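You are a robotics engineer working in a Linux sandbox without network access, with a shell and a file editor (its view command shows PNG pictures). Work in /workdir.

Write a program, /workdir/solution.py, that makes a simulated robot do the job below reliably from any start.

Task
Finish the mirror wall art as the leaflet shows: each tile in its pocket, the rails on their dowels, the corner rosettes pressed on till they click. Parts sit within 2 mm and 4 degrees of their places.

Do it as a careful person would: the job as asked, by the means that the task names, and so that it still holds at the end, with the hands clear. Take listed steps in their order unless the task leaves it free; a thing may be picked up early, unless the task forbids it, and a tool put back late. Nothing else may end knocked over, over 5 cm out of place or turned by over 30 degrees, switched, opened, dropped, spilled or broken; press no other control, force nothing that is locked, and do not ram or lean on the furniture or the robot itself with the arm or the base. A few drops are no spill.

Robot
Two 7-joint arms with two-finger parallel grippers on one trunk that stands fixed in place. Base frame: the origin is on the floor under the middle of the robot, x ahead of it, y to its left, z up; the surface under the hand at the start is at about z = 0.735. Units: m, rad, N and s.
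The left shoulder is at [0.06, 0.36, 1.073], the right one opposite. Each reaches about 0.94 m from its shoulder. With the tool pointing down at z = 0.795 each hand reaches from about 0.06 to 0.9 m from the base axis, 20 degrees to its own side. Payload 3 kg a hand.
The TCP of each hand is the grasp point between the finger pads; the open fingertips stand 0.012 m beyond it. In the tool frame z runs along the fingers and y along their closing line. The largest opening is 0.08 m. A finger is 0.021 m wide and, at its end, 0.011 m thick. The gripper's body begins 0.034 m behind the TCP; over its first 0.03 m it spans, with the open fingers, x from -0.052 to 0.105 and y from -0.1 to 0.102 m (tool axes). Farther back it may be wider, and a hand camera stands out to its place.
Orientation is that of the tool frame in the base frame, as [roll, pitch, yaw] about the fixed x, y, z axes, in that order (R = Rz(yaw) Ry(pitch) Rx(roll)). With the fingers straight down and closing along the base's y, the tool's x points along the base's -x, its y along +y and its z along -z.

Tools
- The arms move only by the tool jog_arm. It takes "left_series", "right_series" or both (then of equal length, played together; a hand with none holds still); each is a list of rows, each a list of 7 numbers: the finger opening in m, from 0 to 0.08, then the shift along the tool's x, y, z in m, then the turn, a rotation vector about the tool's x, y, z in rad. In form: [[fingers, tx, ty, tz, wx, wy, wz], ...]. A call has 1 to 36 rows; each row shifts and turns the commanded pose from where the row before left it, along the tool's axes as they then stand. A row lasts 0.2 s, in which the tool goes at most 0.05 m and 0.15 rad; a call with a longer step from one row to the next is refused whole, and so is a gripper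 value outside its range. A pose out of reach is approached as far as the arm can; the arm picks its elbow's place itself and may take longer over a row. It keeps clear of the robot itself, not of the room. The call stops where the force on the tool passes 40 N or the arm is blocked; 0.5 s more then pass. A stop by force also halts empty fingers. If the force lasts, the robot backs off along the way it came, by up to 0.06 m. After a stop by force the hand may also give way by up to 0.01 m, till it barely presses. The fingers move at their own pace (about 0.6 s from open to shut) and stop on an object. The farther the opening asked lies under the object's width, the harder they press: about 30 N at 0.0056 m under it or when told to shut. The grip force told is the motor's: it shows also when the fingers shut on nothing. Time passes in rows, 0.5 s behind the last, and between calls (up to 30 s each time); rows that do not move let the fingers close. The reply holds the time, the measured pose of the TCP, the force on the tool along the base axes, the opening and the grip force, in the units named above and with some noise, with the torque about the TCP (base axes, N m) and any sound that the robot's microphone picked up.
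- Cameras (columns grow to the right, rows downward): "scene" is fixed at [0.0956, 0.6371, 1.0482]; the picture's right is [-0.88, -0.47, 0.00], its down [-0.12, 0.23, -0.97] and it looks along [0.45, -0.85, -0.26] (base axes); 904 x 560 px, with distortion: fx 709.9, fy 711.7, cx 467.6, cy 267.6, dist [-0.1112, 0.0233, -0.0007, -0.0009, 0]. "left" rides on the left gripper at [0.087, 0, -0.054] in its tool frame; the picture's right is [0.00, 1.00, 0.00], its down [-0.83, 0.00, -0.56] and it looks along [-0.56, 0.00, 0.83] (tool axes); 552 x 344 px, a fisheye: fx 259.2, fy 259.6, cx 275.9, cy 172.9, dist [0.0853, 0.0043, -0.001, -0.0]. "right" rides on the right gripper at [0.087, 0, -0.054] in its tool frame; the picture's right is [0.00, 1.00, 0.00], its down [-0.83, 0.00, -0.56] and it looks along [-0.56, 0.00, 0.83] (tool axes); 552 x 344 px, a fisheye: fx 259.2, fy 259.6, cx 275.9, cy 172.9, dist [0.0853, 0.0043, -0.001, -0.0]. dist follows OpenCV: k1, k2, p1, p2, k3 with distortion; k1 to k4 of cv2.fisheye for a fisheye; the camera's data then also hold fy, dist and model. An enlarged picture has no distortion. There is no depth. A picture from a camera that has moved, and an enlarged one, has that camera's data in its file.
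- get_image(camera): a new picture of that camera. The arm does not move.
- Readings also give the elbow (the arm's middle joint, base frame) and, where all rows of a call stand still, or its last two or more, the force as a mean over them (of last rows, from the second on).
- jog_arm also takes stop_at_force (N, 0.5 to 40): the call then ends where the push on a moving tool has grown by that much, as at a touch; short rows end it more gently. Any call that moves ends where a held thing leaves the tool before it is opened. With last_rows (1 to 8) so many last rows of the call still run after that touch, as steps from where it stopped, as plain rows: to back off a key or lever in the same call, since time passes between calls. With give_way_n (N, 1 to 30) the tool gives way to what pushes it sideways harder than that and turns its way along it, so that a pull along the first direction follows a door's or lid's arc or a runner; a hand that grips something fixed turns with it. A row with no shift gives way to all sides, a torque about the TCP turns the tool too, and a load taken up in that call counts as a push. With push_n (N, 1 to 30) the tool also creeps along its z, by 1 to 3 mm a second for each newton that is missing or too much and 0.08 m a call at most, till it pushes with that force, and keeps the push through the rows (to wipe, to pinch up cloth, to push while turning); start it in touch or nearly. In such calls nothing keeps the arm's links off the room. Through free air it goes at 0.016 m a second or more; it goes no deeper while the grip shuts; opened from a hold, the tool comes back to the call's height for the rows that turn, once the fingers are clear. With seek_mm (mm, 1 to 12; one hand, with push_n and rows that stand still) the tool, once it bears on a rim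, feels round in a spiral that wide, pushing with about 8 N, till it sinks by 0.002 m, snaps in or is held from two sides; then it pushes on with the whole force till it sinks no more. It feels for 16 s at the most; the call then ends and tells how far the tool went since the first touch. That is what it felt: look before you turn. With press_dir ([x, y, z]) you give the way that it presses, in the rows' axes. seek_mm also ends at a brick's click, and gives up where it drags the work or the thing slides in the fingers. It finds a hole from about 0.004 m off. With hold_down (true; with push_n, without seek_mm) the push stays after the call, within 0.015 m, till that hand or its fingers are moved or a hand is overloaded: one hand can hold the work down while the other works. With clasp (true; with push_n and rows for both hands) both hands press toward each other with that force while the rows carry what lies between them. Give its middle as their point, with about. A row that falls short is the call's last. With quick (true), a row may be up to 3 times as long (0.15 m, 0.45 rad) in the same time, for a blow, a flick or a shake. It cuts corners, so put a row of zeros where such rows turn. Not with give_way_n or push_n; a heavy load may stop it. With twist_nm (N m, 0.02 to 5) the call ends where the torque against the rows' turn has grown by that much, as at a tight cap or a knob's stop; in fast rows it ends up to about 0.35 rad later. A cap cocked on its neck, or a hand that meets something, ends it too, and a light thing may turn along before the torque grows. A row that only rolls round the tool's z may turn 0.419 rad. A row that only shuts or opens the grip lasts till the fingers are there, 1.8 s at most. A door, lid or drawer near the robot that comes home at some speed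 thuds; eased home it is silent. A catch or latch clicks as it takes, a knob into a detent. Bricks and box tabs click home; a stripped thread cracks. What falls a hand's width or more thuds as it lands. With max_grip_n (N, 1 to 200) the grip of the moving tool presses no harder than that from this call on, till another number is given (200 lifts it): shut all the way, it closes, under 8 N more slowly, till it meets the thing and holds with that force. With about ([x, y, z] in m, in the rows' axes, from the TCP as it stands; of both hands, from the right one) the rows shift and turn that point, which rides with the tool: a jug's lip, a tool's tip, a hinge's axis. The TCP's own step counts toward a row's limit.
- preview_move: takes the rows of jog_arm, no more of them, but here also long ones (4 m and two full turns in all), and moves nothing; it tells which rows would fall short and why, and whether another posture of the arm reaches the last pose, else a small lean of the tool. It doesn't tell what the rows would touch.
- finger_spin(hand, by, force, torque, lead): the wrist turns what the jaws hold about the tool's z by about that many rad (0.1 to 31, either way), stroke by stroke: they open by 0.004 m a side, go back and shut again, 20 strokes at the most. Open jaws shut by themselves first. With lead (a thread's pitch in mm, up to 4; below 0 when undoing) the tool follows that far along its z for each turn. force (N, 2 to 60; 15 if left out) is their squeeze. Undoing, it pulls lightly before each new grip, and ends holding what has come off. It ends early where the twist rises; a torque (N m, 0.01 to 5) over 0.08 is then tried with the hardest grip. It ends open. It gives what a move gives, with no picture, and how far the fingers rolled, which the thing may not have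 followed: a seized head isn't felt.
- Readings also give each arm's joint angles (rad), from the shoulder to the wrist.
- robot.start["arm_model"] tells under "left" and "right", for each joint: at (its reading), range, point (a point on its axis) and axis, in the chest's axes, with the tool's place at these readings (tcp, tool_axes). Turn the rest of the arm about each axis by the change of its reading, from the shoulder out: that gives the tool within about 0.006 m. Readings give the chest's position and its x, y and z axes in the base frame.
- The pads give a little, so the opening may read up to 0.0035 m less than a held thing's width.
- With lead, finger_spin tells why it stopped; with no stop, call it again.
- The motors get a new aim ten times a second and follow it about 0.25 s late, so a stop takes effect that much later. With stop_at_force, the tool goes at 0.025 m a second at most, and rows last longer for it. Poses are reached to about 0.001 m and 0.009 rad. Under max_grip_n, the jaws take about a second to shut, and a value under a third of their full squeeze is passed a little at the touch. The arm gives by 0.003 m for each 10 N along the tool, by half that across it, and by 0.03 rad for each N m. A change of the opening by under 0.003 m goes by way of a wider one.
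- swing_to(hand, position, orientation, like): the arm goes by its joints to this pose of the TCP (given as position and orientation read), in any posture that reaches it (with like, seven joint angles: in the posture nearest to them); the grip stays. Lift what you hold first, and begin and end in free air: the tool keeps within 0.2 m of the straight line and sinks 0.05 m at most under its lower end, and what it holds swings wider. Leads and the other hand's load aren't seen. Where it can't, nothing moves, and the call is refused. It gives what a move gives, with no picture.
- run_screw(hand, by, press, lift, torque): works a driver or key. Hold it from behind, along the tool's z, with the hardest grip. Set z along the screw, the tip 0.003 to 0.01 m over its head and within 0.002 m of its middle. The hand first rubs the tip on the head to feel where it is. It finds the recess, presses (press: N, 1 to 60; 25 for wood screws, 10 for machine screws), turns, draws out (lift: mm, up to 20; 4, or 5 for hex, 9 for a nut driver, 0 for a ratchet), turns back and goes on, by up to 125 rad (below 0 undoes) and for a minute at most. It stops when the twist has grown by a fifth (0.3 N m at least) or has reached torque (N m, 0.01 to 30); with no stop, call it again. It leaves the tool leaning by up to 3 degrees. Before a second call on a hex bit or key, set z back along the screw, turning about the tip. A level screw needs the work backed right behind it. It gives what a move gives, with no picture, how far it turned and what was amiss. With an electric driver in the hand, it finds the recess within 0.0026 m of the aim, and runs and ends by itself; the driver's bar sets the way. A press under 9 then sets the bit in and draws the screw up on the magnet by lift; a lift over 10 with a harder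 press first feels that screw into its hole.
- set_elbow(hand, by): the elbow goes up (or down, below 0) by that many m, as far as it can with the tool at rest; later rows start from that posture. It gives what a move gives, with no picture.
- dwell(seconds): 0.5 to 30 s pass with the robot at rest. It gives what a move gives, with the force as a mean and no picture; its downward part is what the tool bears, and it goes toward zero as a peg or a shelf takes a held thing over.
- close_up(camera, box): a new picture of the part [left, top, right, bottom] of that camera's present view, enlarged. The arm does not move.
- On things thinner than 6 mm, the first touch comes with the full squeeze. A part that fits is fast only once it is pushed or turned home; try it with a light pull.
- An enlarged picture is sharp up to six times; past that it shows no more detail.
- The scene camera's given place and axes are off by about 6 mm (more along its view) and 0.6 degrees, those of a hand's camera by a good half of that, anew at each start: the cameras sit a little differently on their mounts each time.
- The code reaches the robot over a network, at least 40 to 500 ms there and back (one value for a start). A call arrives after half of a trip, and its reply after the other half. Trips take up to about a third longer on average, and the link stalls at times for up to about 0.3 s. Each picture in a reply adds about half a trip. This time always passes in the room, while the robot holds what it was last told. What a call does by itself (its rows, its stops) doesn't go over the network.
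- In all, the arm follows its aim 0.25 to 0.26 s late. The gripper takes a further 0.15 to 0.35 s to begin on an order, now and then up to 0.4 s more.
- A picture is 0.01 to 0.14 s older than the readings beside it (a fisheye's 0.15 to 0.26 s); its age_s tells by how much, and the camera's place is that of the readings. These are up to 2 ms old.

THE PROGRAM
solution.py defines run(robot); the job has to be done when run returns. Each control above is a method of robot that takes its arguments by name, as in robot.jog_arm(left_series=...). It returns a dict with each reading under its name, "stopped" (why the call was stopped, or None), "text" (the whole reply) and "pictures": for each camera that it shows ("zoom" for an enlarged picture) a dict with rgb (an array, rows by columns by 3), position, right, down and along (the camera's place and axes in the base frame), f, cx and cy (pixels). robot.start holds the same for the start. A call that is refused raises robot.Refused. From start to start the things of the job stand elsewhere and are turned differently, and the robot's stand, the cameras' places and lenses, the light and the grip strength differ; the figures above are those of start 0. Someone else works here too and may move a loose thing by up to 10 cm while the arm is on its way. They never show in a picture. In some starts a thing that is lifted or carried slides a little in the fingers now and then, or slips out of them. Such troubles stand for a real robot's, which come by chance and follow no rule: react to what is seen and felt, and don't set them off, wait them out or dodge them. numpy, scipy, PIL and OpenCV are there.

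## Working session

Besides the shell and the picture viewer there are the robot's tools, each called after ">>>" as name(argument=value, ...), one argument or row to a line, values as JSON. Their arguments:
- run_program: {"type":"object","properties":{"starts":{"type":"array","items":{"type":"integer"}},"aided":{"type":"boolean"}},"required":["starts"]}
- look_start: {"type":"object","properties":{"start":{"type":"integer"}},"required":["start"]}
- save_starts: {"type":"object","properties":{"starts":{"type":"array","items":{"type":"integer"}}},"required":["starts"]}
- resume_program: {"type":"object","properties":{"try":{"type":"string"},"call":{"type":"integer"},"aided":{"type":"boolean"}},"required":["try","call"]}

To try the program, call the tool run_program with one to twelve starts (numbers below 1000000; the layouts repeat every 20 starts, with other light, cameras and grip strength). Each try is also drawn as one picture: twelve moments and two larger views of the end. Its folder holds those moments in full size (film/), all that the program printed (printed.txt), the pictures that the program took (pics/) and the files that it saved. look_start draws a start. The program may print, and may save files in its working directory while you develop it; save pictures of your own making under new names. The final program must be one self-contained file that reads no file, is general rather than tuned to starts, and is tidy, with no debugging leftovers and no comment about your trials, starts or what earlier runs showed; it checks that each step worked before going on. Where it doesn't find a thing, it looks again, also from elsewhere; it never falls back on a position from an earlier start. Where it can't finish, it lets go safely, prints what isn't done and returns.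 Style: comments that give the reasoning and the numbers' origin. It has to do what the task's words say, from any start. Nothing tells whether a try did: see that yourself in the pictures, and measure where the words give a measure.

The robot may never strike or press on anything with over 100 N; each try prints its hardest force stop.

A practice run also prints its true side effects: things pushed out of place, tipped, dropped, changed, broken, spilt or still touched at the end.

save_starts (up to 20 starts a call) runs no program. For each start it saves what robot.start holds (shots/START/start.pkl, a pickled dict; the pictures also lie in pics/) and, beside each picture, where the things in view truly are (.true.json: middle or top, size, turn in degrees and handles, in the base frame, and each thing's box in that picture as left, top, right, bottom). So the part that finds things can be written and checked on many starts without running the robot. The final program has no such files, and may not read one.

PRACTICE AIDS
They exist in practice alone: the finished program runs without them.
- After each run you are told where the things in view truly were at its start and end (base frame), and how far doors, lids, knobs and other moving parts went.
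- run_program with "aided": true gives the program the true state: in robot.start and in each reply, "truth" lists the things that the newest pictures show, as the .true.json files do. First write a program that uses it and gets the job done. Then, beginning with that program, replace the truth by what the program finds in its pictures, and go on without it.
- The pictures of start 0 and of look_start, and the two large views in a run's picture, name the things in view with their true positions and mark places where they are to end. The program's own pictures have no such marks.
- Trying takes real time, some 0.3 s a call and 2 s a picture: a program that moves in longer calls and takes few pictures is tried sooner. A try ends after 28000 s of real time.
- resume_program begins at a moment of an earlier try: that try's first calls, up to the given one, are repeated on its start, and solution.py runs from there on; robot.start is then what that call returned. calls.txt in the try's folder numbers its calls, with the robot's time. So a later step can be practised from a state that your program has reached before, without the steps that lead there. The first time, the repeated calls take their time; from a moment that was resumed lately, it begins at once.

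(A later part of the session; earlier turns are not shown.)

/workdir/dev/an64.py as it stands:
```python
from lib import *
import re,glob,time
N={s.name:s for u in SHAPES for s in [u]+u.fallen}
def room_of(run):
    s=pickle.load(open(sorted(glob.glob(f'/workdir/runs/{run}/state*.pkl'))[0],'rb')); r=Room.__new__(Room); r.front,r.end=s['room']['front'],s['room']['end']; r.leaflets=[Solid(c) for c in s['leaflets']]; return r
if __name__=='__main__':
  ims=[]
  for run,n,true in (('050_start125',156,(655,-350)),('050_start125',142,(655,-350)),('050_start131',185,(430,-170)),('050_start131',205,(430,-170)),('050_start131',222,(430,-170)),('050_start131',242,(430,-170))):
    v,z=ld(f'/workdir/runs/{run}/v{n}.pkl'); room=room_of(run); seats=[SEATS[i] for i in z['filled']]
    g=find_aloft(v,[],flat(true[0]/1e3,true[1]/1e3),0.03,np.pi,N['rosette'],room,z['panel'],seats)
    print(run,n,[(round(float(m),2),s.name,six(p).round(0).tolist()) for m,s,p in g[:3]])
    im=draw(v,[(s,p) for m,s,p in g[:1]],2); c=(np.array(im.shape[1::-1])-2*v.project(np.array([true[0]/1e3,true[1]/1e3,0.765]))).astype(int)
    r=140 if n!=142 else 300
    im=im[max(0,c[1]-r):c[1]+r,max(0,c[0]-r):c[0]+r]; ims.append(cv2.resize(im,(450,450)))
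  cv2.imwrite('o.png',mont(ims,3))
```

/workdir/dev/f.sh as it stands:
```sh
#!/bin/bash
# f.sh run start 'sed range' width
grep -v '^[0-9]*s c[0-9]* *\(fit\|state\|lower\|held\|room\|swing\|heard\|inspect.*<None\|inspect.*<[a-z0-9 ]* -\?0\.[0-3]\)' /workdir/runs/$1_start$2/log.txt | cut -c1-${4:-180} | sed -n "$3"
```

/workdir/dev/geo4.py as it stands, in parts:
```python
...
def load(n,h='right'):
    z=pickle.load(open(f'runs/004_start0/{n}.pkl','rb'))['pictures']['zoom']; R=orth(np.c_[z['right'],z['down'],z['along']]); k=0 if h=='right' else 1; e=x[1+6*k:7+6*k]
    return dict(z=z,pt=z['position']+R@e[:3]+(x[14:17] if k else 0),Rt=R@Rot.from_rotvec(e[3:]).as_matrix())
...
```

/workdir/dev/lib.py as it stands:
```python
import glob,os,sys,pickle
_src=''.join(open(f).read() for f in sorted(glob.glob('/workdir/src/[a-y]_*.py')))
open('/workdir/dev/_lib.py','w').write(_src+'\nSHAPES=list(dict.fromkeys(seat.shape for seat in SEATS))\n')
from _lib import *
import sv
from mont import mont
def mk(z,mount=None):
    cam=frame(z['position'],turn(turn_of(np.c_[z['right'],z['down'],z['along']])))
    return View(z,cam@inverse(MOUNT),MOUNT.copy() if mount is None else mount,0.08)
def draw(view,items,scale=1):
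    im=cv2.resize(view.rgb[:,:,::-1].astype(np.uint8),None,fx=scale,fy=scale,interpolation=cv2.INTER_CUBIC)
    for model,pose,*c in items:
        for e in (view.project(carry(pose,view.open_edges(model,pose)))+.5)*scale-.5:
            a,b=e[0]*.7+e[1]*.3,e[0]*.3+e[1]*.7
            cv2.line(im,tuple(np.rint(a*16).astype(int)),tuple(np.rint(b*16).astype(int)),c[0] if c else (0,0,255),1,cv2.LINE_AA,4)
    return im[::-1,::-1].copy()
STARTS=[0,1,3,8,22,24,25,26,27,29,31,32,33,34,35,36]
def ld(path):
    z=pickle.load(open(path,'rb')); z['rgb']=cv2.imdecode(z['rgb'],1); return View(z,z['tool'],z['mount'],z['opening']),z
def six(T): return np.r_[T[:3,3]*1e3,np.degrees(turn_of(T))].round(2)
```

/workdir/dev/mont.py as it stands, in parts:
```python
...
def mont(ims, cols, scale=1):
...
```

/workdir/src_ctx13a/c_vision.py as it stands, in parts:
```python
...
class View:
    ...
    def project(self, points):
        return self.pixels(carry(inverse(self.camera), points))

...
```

View /workdir/dev/o.png

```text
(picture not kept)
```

```bash
cd /workdir; sed -n 140,290p src/f_plan.py
```

```text
            goal = self.panel @ seat.pose @ flat(0, 0, yaw, 0)
            strain, turning = arm.strain(goal @ grip), abs(arm.wrist_yaw(goal @ grip) - arm.wrist_yaw(pose @ grip))
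            if strain < 1:
                ways.append((cost + strain + 0.1 * turning, grip, opening, goal, seat))
        found = []
        for cost, grip, opening, goal, seat in sorted(ways, key=lambda item: item[0]):
            margin = self.margin(hand_solids(goal @ grip, shape.width + 5 * MM), obstacles)
            if margin > 0:
                found.append((cost - margin / (4 * MM), grip, opening, goal, seat))
            if len(found) >= 12:
                break
        return sorted(found, key=lambda item: item[0])

    def on_table(self, thing, pose):
        """Whether the thing would stand well within the table's edges and off everything else."""
        hull = thing.shape.hull.at(pose)
        return (self.room.has(self.room.inland, carry(pose, 0.7 * thing.shape.corners)).all() and
                clearance([hull], self.fixtures() + self.loose(thing) + self.built(), 0.012) >= 0.012)

    def handy(self, thing, pose):
        """Whether from there one of the arms takes the thing to a seat, or stands it up, with ease."""
        def strains(arm):
            if thing.fallen:
                return (arm.strain(pose @ grip) for _, grip, _ in self.picks(arm, thing, pose))
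            return (max(arm.strain(pose @ grip), arm.strain(goal @ grip))
                    for _, grip, _, goal, _ in self.onto_seats(arm, thing, pose))

        return self.on_table(thing, pose) and any(strain < 0.3 for arm in self.arms for strain in strains(arm))

    def onto_table(self, arm, thing, picks, righting):
        """The ways to put a thing on the table, the nearest first; they have no seat.

        Unless the thing is righted on the way, the place has to be a handy one.
        """
        obstacles, turned = self.obstacles(thing), thing.shape.righting if righting else np.eye(4)
        spots = [thing.pose[:2, 3], *itertools.product(np.arange(0.26, 0.68, 0.04), np.arange(-0.5, 0.25, 0.04))]
        yaws = yaw_of(thing.pose) + np.array([0, 1, -1, 2, -2, 3, -3, 4]) * np.pi / 4
        for spot, yaw in itertools.product(sorted(spots, key=lambda spot: apart(spot, thing.spot)), yaws) if picks else ():
            goal = flat(*spot, yaw) @ turned
            if not self.on_table(thing, goal):
                continue
            ways = [(cost, grip, opening, goal, None) for cost, grip, opening in picks if arm.strain(goal @ grip) < 0.3
                    and self.margin(hand_solids(goal @ grip, opening), obstacles) > 0]
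            if ways and (righting or self.handy(thing, goal)):
                yield ways[0]

    def passes(self, giver, taker, thing):
        """The ways to turn a rail by a quarter or a tile by a half, as (the giver's way, the taker's way).

        One hand can't, for it would end under the part. So two meet in the air before the chest, each leaning by
        half the turn: at a rail side by side with their cameras outward, at a tile tip to tip with their cameras up.
        """
        turned, across = inverse(thing.shape.righting), giver.mirror * np.pi / 2
        for cost, grip, opening in self.picks(giver, thing, thing.pose):
            other = turned @ flat(0, 0, np.pi, 0) @ grip
            wide = np.ptp(thing.shape.corners @ other[:3, 1]) + 0.013
            onward = next(self.onto_table(taker, thing, [(cost, other, wide)], True), None)
            for x in np.roll((0.5, 0.46, 0.53), self.setbacks) if onward else ():
                if thing.is_rail:
                    meeting = flat(x, 0.02, -np.sign(grip[0, 3]) * across, 0.9) @ frame(axes=turn(-turn_of(turned) / 2))
                else:
                    meeting = hand_pose((x, 0.02, 0.95), -across, toward(across, np.pi / 2)) @ inverse(grip)
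                if self.route(taker, meeting @ other, onward[3] @ other, thing, inverse(other)):
                    yield (cost, grip, opening, meeting, None), onward

    def touches(self, arm, thing, way, lean):
        """The ways to set the fingertips' lowest edge to a thing for a pull, as (tool, opening).

        For a pull square to a long side, open fingers hook behind that side. Otherwise shut fingers press
        on the top, behind its middle, since the table's friction tips the thing forward.
        Leaning by over 0.8 rad the fingers slide on a rail's top, so they then bear on the bevel behind it.
        """
        shape, opening = thing.shape, 0.0
        top, share = carry(thing.pose, UP * shape.height), np.sin(way - yaw_of(thing.pose))
        back = yaw_of(thing.pose) - np.sign(share) * np.pi / 2
        tools = [tips_down(yaw, back, lean) for yaw in (back, back + np.pi)]
        if shape.period and abs(share) > 0.99:
            spots = [top + heading(back) * (shape.width / 2 + by) - UP * 7 * MM for by in (3 * MM, 0.5 * MM) if lean < 1]
            opening = 0.03 if shape.kind == "rail" else 8 * MM
        elif shape.kind == "rail":
            behind = SLIDING * shape.height * abs(share) - 4.5 * MM        # the force's line stays well within the foot
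            edge = top + heading(back) * behind if lean < 0.8 else top + heading(back) * 7.5 * MM - UP * 1.5 * MM
            spots = [edge + thing.pose[:3, 0] * along for along in (0, 0.04, -0.04, 0.065, -0.065)]
        else:
            spots = [top - heading(way) * (4 * MM if shape.kind == "tile" else 7 * MM)]
            tools = [tips_down(yaw, yaw + quarter * np.pi / 2, lean)
                     for quarter in (2, 0, 1, 3) for yaw in arm.bearing(top) + np.arange(24) * np.pi / 12]
        tools = [shifted(tool, spot) for spot in spots for tool in tools]
        return [(tool, opening) for tool in tools if self.can_pull(arm, thing, tool, opening)]

    def can_pull(self, arm, thing, tool, opening):
        """A pull is a last resort, so the hand may pass 2.5 mm from the wall and 5 mm from loose things,
        and the fingers 1 mm nearer still."""
        solids = [solid.at(tool) for solid in HAND + finger_solids(opening, -1 * MM)]
        return (arm.strain(tool) < 1 and self.margin(solids, self.obstacles(thing)) > -2 * MM and
                clearance(solids, self.loose(thing) + self.built(), 5 * MM) >= 5 * MM)

    def drags(self, arm, thing):
        """Ways to pull a thing toward the open, as (tool, opening, shift).

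        First come those to a handy place, then those to where it can be grasped, then any that gains ground
        or gets it off something that it lies against.
        Pressing fingers may slide, so a hook counts threefold, and each new try begins with another lean.
        """
        shape, pose, obstacles = thing.shape, thing.pose, self.fixtures() + self.loose(thing) + self.built()
        inward = (0.45, -0.15, TABLE) - pose[:3, 3]
        pulls = itertools.product(np.arange(16) * 22.5 - 180, (0.1, 0.075, 0.05, 0.03))
        leans = 0.2, 0.45, 0.1, 0.3, 0.6, 0.7
        if shape.kind == "rail":
            inward, leans = pose[:3, 1] * (pose[:3, 1] @ inward), (0.3, 0.5, 0.7, 0.85, 0.95, 1.05)
            # Pressing fingers slide off the narrow top when they have gone about 20 mm across.
            pulls = [(side * angle, length) for side in (1, -1) for angle, length in (
                (90, 0.1), (90, 0.075), (90, 0.05), (90, 0.03), (35, 0.04), (145, 0.04), (15, 0.075), (165, 0.075))]
        pulls = [(yaw_of(pose) + np.radians(angle), length, 3 if abs(angle) == 90 else 1) for angle, length in pulls]
        pulls.sort(key=lambda pull: -pull[2] * pull[1] * heading(pull[0]) @ inward)
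        touches = functools.cache(functools.partial(self.touches, arm, thing))

        def steps(way, length):
            return np.outer(np.arange(length, 0.005, -0.01), heading(way))

        def gap(*shifts):
            return clearance([shape.hull.at(shifted(pose, shift)) for shift in shifts], obstacles, 0.02)

        @functools.cache
        def rank(way, length):
            end = shifted(pose, length * heading(way))
            if gap(*steps(way, length)) < min(4 * MM, gap(0) + 1 * MM):
                return None
            if self.handy(thing, end):
                return 0
            gains = heading(way) @ inward > 0 or gap(length * heading(way)) > gap(0) + 0.01
            if not gains or end[0, 3] < self.room.front + 0.025:
                return None
            return 1 if any(self.picks(hand, thing, end, True) for hand in self.arms) else 2

        for best, (way, length, _), lean in itertools.product(range(3), pulls, np.roll(leans, -self.setbacks)):
            for tool, opening in touches(way, lean) if rank(way, length) == best else ():
                if all(self.can_pull(arm, thing, shifted(tool, step), opening) for step in steps(way, length)):
                    yield tool, opening, length * heading(way)
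                    break
```

```bash
cd /workdir/dev; cat > ends.py <<'E'
import cv2,glob,sys,json,numpy as np
from lib import *
# the program's last four pictures of each try: the looks at the rosettes' seats
run=sys.argv[1]; ims=[]
for d in sorted(glob.glob(f'/workdir/runs/{run}_start*')):
    f=sorted(glob.glob(d+'/pics/*_zoom.png'))[-1]; im=cv2.imread(f); 
    big=cv2.imread(d+'/film.png')[600:,640:]
    a=cv2.resize(big,(480,300)); cv2.putText(a,d[-3:],(5,290),0,.8,(255,255,255),2); ims.append(a)
cv2.imwrite('o.png',mont(ims,4))
E
python ends.py 059; cat res.py; cat resurvey.py; cat xrails.py; ls ../runs | grep -E "start(16|36|56|76|96|116|136)$"; ls ../runs/059_start216/pics | grep png | tr '\n' ' '
```

```text
from lib import *
def line_res(v,pose,a,b,covers,piece=0.004,faint=5,reach=3):
    m=Model([(a,b)],covers,piece*1e3); e=v.open_edges(m,pose,v.fingers())
    if len(e)<2: return None
    ends=v.project(carry(pose,e)); sl,ac=v.slopes(ends,reach); k=sl[:,1:-1].argmax(1)+1; i=np.arange(len(k))
    l,c,r=sl[i,k-1],sl[i,k],sl[i,k+1]; ok=(c>faint)&(c>=l)&(c>=r)
    if ok.sum()<2: return None
    off=(k-2*reach+(l-r)/(2*np.minimum(l-2*c+r,-1e-6)))/2
    d=(b-a)/np.linalg.norm(b-a); out=np.array([d[1],-d[0],0])
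    g=[((v.project(carry(pose,e+w*1e-3))-ends).mean(1)*ac).sum(1)[ok].mean() for w in (out,UP)]
    return np.median(off[ok]),g
if __name__=='__main__':
    CAL=pickle.load(open('cal.pkl','rb'))
    lines=[]
    for k,(step,sh,seat) in enumerate(SEATS[:10]):
        lines+=[(f'{sh.name} {j}',*l) for j,l in enumerate(sides(carry(seat,ring(inset(sh.solids[0].corners[:4,:2],-PLAY*MM),5*MM))))]
    for n,(x,y,z) in (('face',FACE),('base',BASE),('foot',(*BASE[:2],0))):
        lines+=[(f'{n} {j}',*l) for j,l in enumerate(sides(ring(rectangle(x,y),z)*MM))]
    R={l[0]:[] for l in lines}
    for s in STARTS:
        d=sv.load(s); mount,panel=CAL[s]
        for k in range(4):
            v=mk(d[f'c{k}'],mount)
            for n,a,b in lines:
                r=line_res(v,panel,a,b,PANEL.solids)
                if r: R[n].append([r[0],*r[1]])
    for n,r in R.items():
        r=np.array(r)
        if len(r)<5: continue
        near=r[:,1]*r[:,2]
        x=np.linalg.lstsq(r[:,1:],r[:,0],rcond=None)[0]
        print(n,len(r),'out',round(np.median(r[:,0]/r[:,1]),2),'| out,up',x.round(2),'rms px',round(np.std(r[:,0]-r[:,1:]@x),2))
from st2 import *
from fake import truth
def one(n):
    s=state(n); views=[ld(rundir(n)+f'/v{k}.pkl')[0] for k in range(1,7)]
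    for v in views: v.mount=s['right']['mount']
    room=Room(views); room.find_leaflets(s['panel']); things=find_things(views,room,PANEL,s['panel'],SHAPES)
    old=[t for t in s['things'] if t[2] and t[5]]; out=[]; ghosts=[]; used=set()
    for t in things:
        k=min(range(len(old)),key=lambda k:apart(old[k][1].mean(0),t.spot))
        if apart(old[k][1].mean(0),t.spot)<.012 and k not in used: out.append(old[k]); used.add(k)
        else:
            out.append(([(m,x.name,p) for m,x,p in t.guesses],t.solid.corners,False,0,t.match,t.shape and t.shape.name,t.pose))
            if t.spot[1]<.2: ghosts.append((t.spot[:2].round(2).tolist(),round(float(t.match),2)))
    pickle.dump(out,open(f'things{n}.pkl','wb'))
    miss=[x['name'] for x in truth(n) if 'panel' not in x['name'] and min(apart(x['centre'],t.spot) for t in things)>.015]
    return n,len(things),'missed',miss,[old[k][5] for k in range(len(old)) if k not in used],'others',ghosts,round(room.front-s['room']['front'],3),round(room.end-s['room']['end'],3),len(room.leaflets)-len(s['leaflets'])
if __name__=='__main__':
    from multiprocessing import Pool
    for r in Pool(2).imap(one,[int(a) for a in sys.argv[1:]] or range(20)): print(*r,flush=True)
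SEATS[:]=[s for s in SEATS if s.step>=5]
_drag=Job.drag
def drag(self,arm,thing,tool,opening,shift):
    def truth():
        r=arm.robot.get_image(camera='scene'); c=[t for t in r.get('truth',[]) if thing.shape.kind in t['name']]
        if not c: return None
        t=min(c,key=lambda t:apart(t['centre'],thing.spot)); return t['centre'],t['yaw'],t['tilt']
    log('lean',np.linalg.norm(yaw_and_lean(tool)[1]),self.margin(hand_solids(tool,opening),self.obstacles(thing))*1e3,truth()); _drag(self,arm,thing,tool,opening,shift); log('  dragged',truth())
Job.drag=drag
011_start36
029_start16
035_start76
049_start116
000_left.png 000_right.png 000_scene.png 004_zoom.png 006_zoom.png 009_zoom.png 011_zoom.png 014_zoom.png 016_zoom.png 020_zoom.png 024_zoom.png 028_zoom.png 031_zoom.png 035_zoom.png 041_zoom.png 045_zoom.png 048_zoom.png 052_zoom.png 056_zoom.png 060_zoom.png 064_zoom.png 076_zoom.png 085_zoom.png 091_zoom.png 105_zoom.png 118_zoom.png 121_zoom.png 124_zoom.png 133_zoom.png 141_zoom.png 144_zoom.png 148_zoom.png 154_zoom.png 168_zoom.png 171_zoom.png 174_zoom.png 182_zoom.png 188_zoom.png 195_zoom.png 199_zoom.png 202_zoom.png 206_zoom.png 209_zoom.png 211_zoom.png 213_zoom.png 215_zoom.png 217_zoom.png 221_zoom.png 225_zoom.png 228_zoom.png 237_zoom.png 246_zoom.png 250_zoom.png 253_zoom.png 259_zoom.png 268_zoom.png 271_zoom.png 274_zoom.png 286_zoom.png 296_zoom.png 299_zoom.png 302_zoom.png 305_zoom.png 314_zoom.png 327_zoom.png 333_zoom.png 341_zoom.png 352_zoom.png 355_zoom.png 358_zoom.png 361_zoom.png 372_zoom.png 382_zoom.png 386_zoom.png 389_zoom.png 392_zoom.png 407_zoom.png 423_zoom.png 437_zoom.png 450_zoom.png 461_zoom.png 474_zoom.png 486_zoom.png 500_zoom.png 512_zoom.png 522_zoom.png 524_zoom.png 526_zoom.png 528_zoom.png 530_zoom.png 533_zoom.png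 535_zoom.png 538_zoom.png 541_zoom.png 544_zoom.png 547_zoom.png 555_zoom.png 557_zoom.png 559_zoom.png 561_zoom.png 563_zoom.png 565_zoom.png 568_zoom.png 572_zoom.png 575_zoom.png 578_zoom.png 586_zoom.png 588_zoom.png 590_zoom.png 592_zoom.png 594_zoom.png 596_zoom.png 599_zoom.png 602_zoom.png 605_zoom.png 608_zoom.png 612_zoom.png 615_zoom.png 617_zoom.png 619_zoom.png 621_zoom.png 623_zoom.png 625_zoom.png 627_zoom.png 630_zoom.png 634_zoom.png 637_zoom.png 640_zoom.png 652_zoom.png 654_zoom.png 656_zoom.png 658_zoom.png 660_zoom.png 662_zoom.png 665_zoom.png 668_zoom.png 672_zoom.png 675_zoom.png 677_zoom.png 679_zoom.png 681_zoom.png 683_zoom.png 685_zoom.png 687_zoom.png 690_zoom.png 693_zoom.png 696_zoom.png 699_zoom.png 
```

View /workdir/dev/o.png

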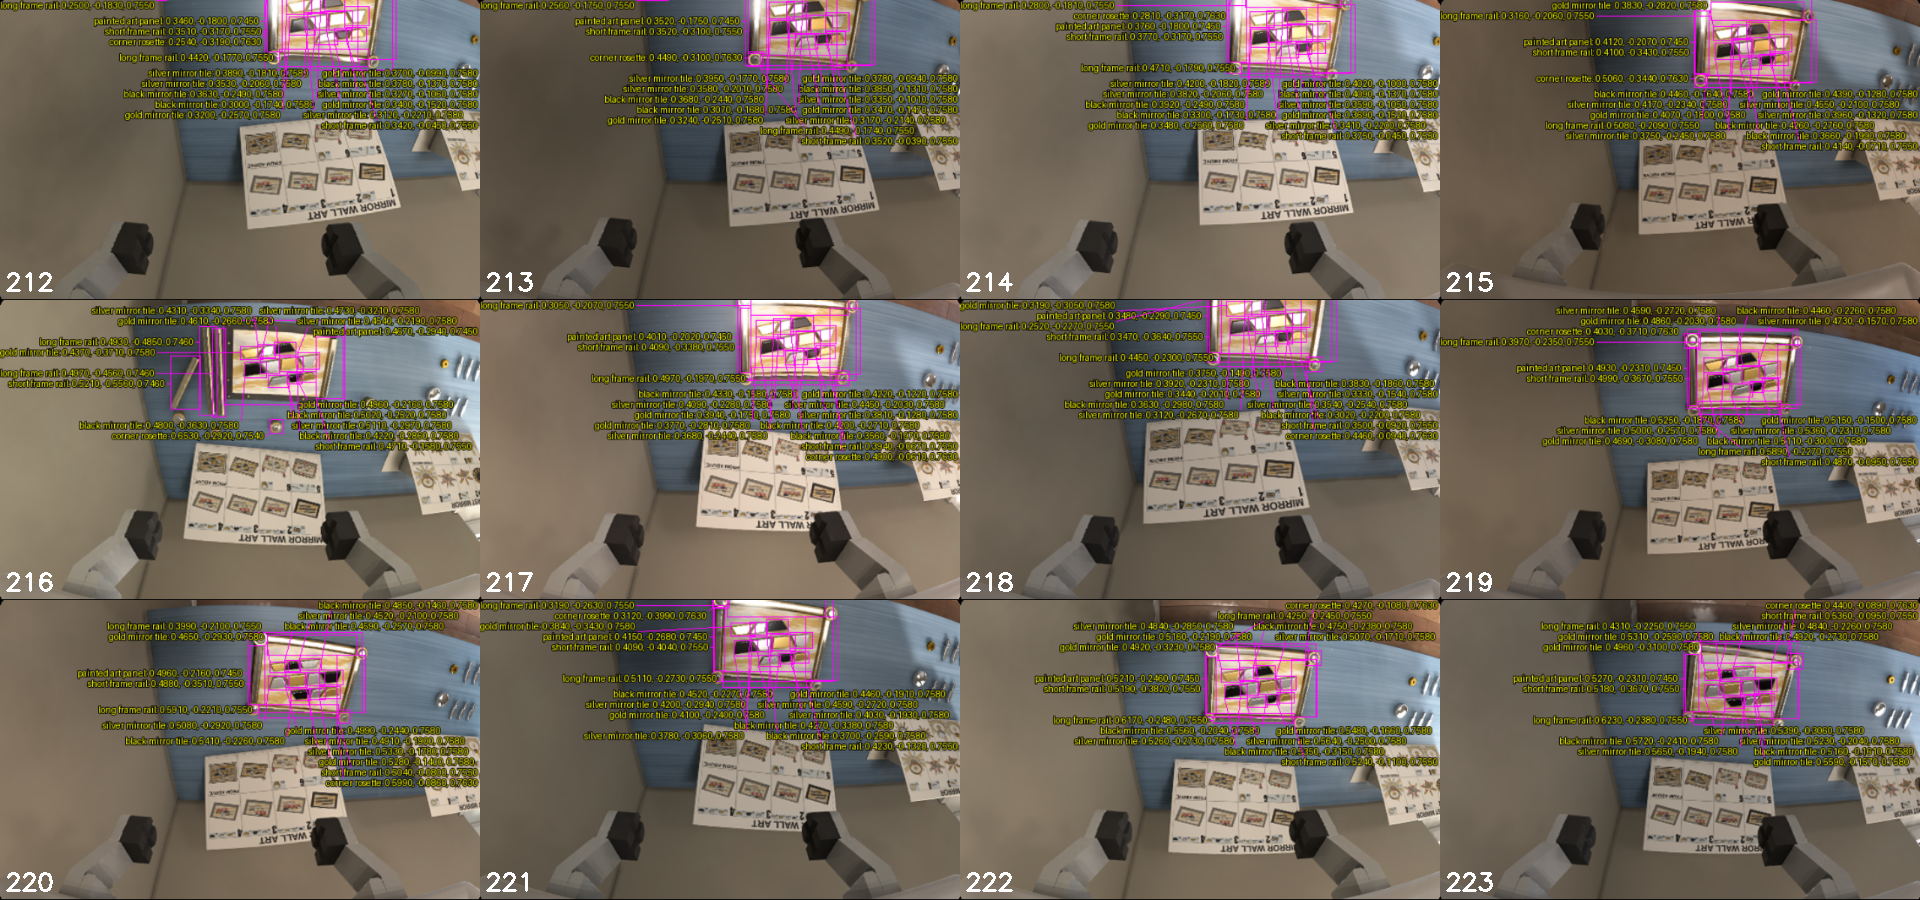

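```bash
cd /workdir/dev; cat > an79.py <<'E'
from an64 import *
import json
def ortho(v,z=0.757,x0=0.2,x1=0.7,y0=-0.70,y1=-0.38,s=1100):
    ys,xs=np.meshgrid(np.arange(y1,y0,-1/s),np.arange(x1,x0,-1/s))
    px=v.project(np.dstack([xs,ys,np.full_like(xs,z)]))
    return cv2.remap(v.rgb[:,:,::-1].astype(np.uint8),px.astype(np.float32),None,cv2.INTER_LINEAR)
def pic(run,n):
    z=json.load(open(f'/workdir/runs/{run}/pics/{n:03d}_zoom.json')); z['rgb']=cv2.imread(f'/workdir/runs/{run}/pics/{n:03d}_zoom.png')[:,:,::-1]; return mk(z)
if __name__=='__main__':
  ims=[]
  for n in map(int,sys.argv[2:]):
    im=ortho(pic(sys.argv[1],n),s=900); im=cv2.convertScaleAbs(im,alpha=1.4); cv2.putText(im,str(n),(5,20),0,.7,(0,255,255),2); ims.append(im)
  cv2.imwrite('o.png',mont(ims,6))
E
python an79.py 059_start216 355 358 361 372 386 389 392 407 423 437 450 461 474 486 500 512 541 544; grep -c . ../runs/049_start116/log.txt; ../dev/f.sh 049 116 '/state 10/,/state 14/p' 220 | grep -v "fit\|lower" | head -70
```

```text
307
```

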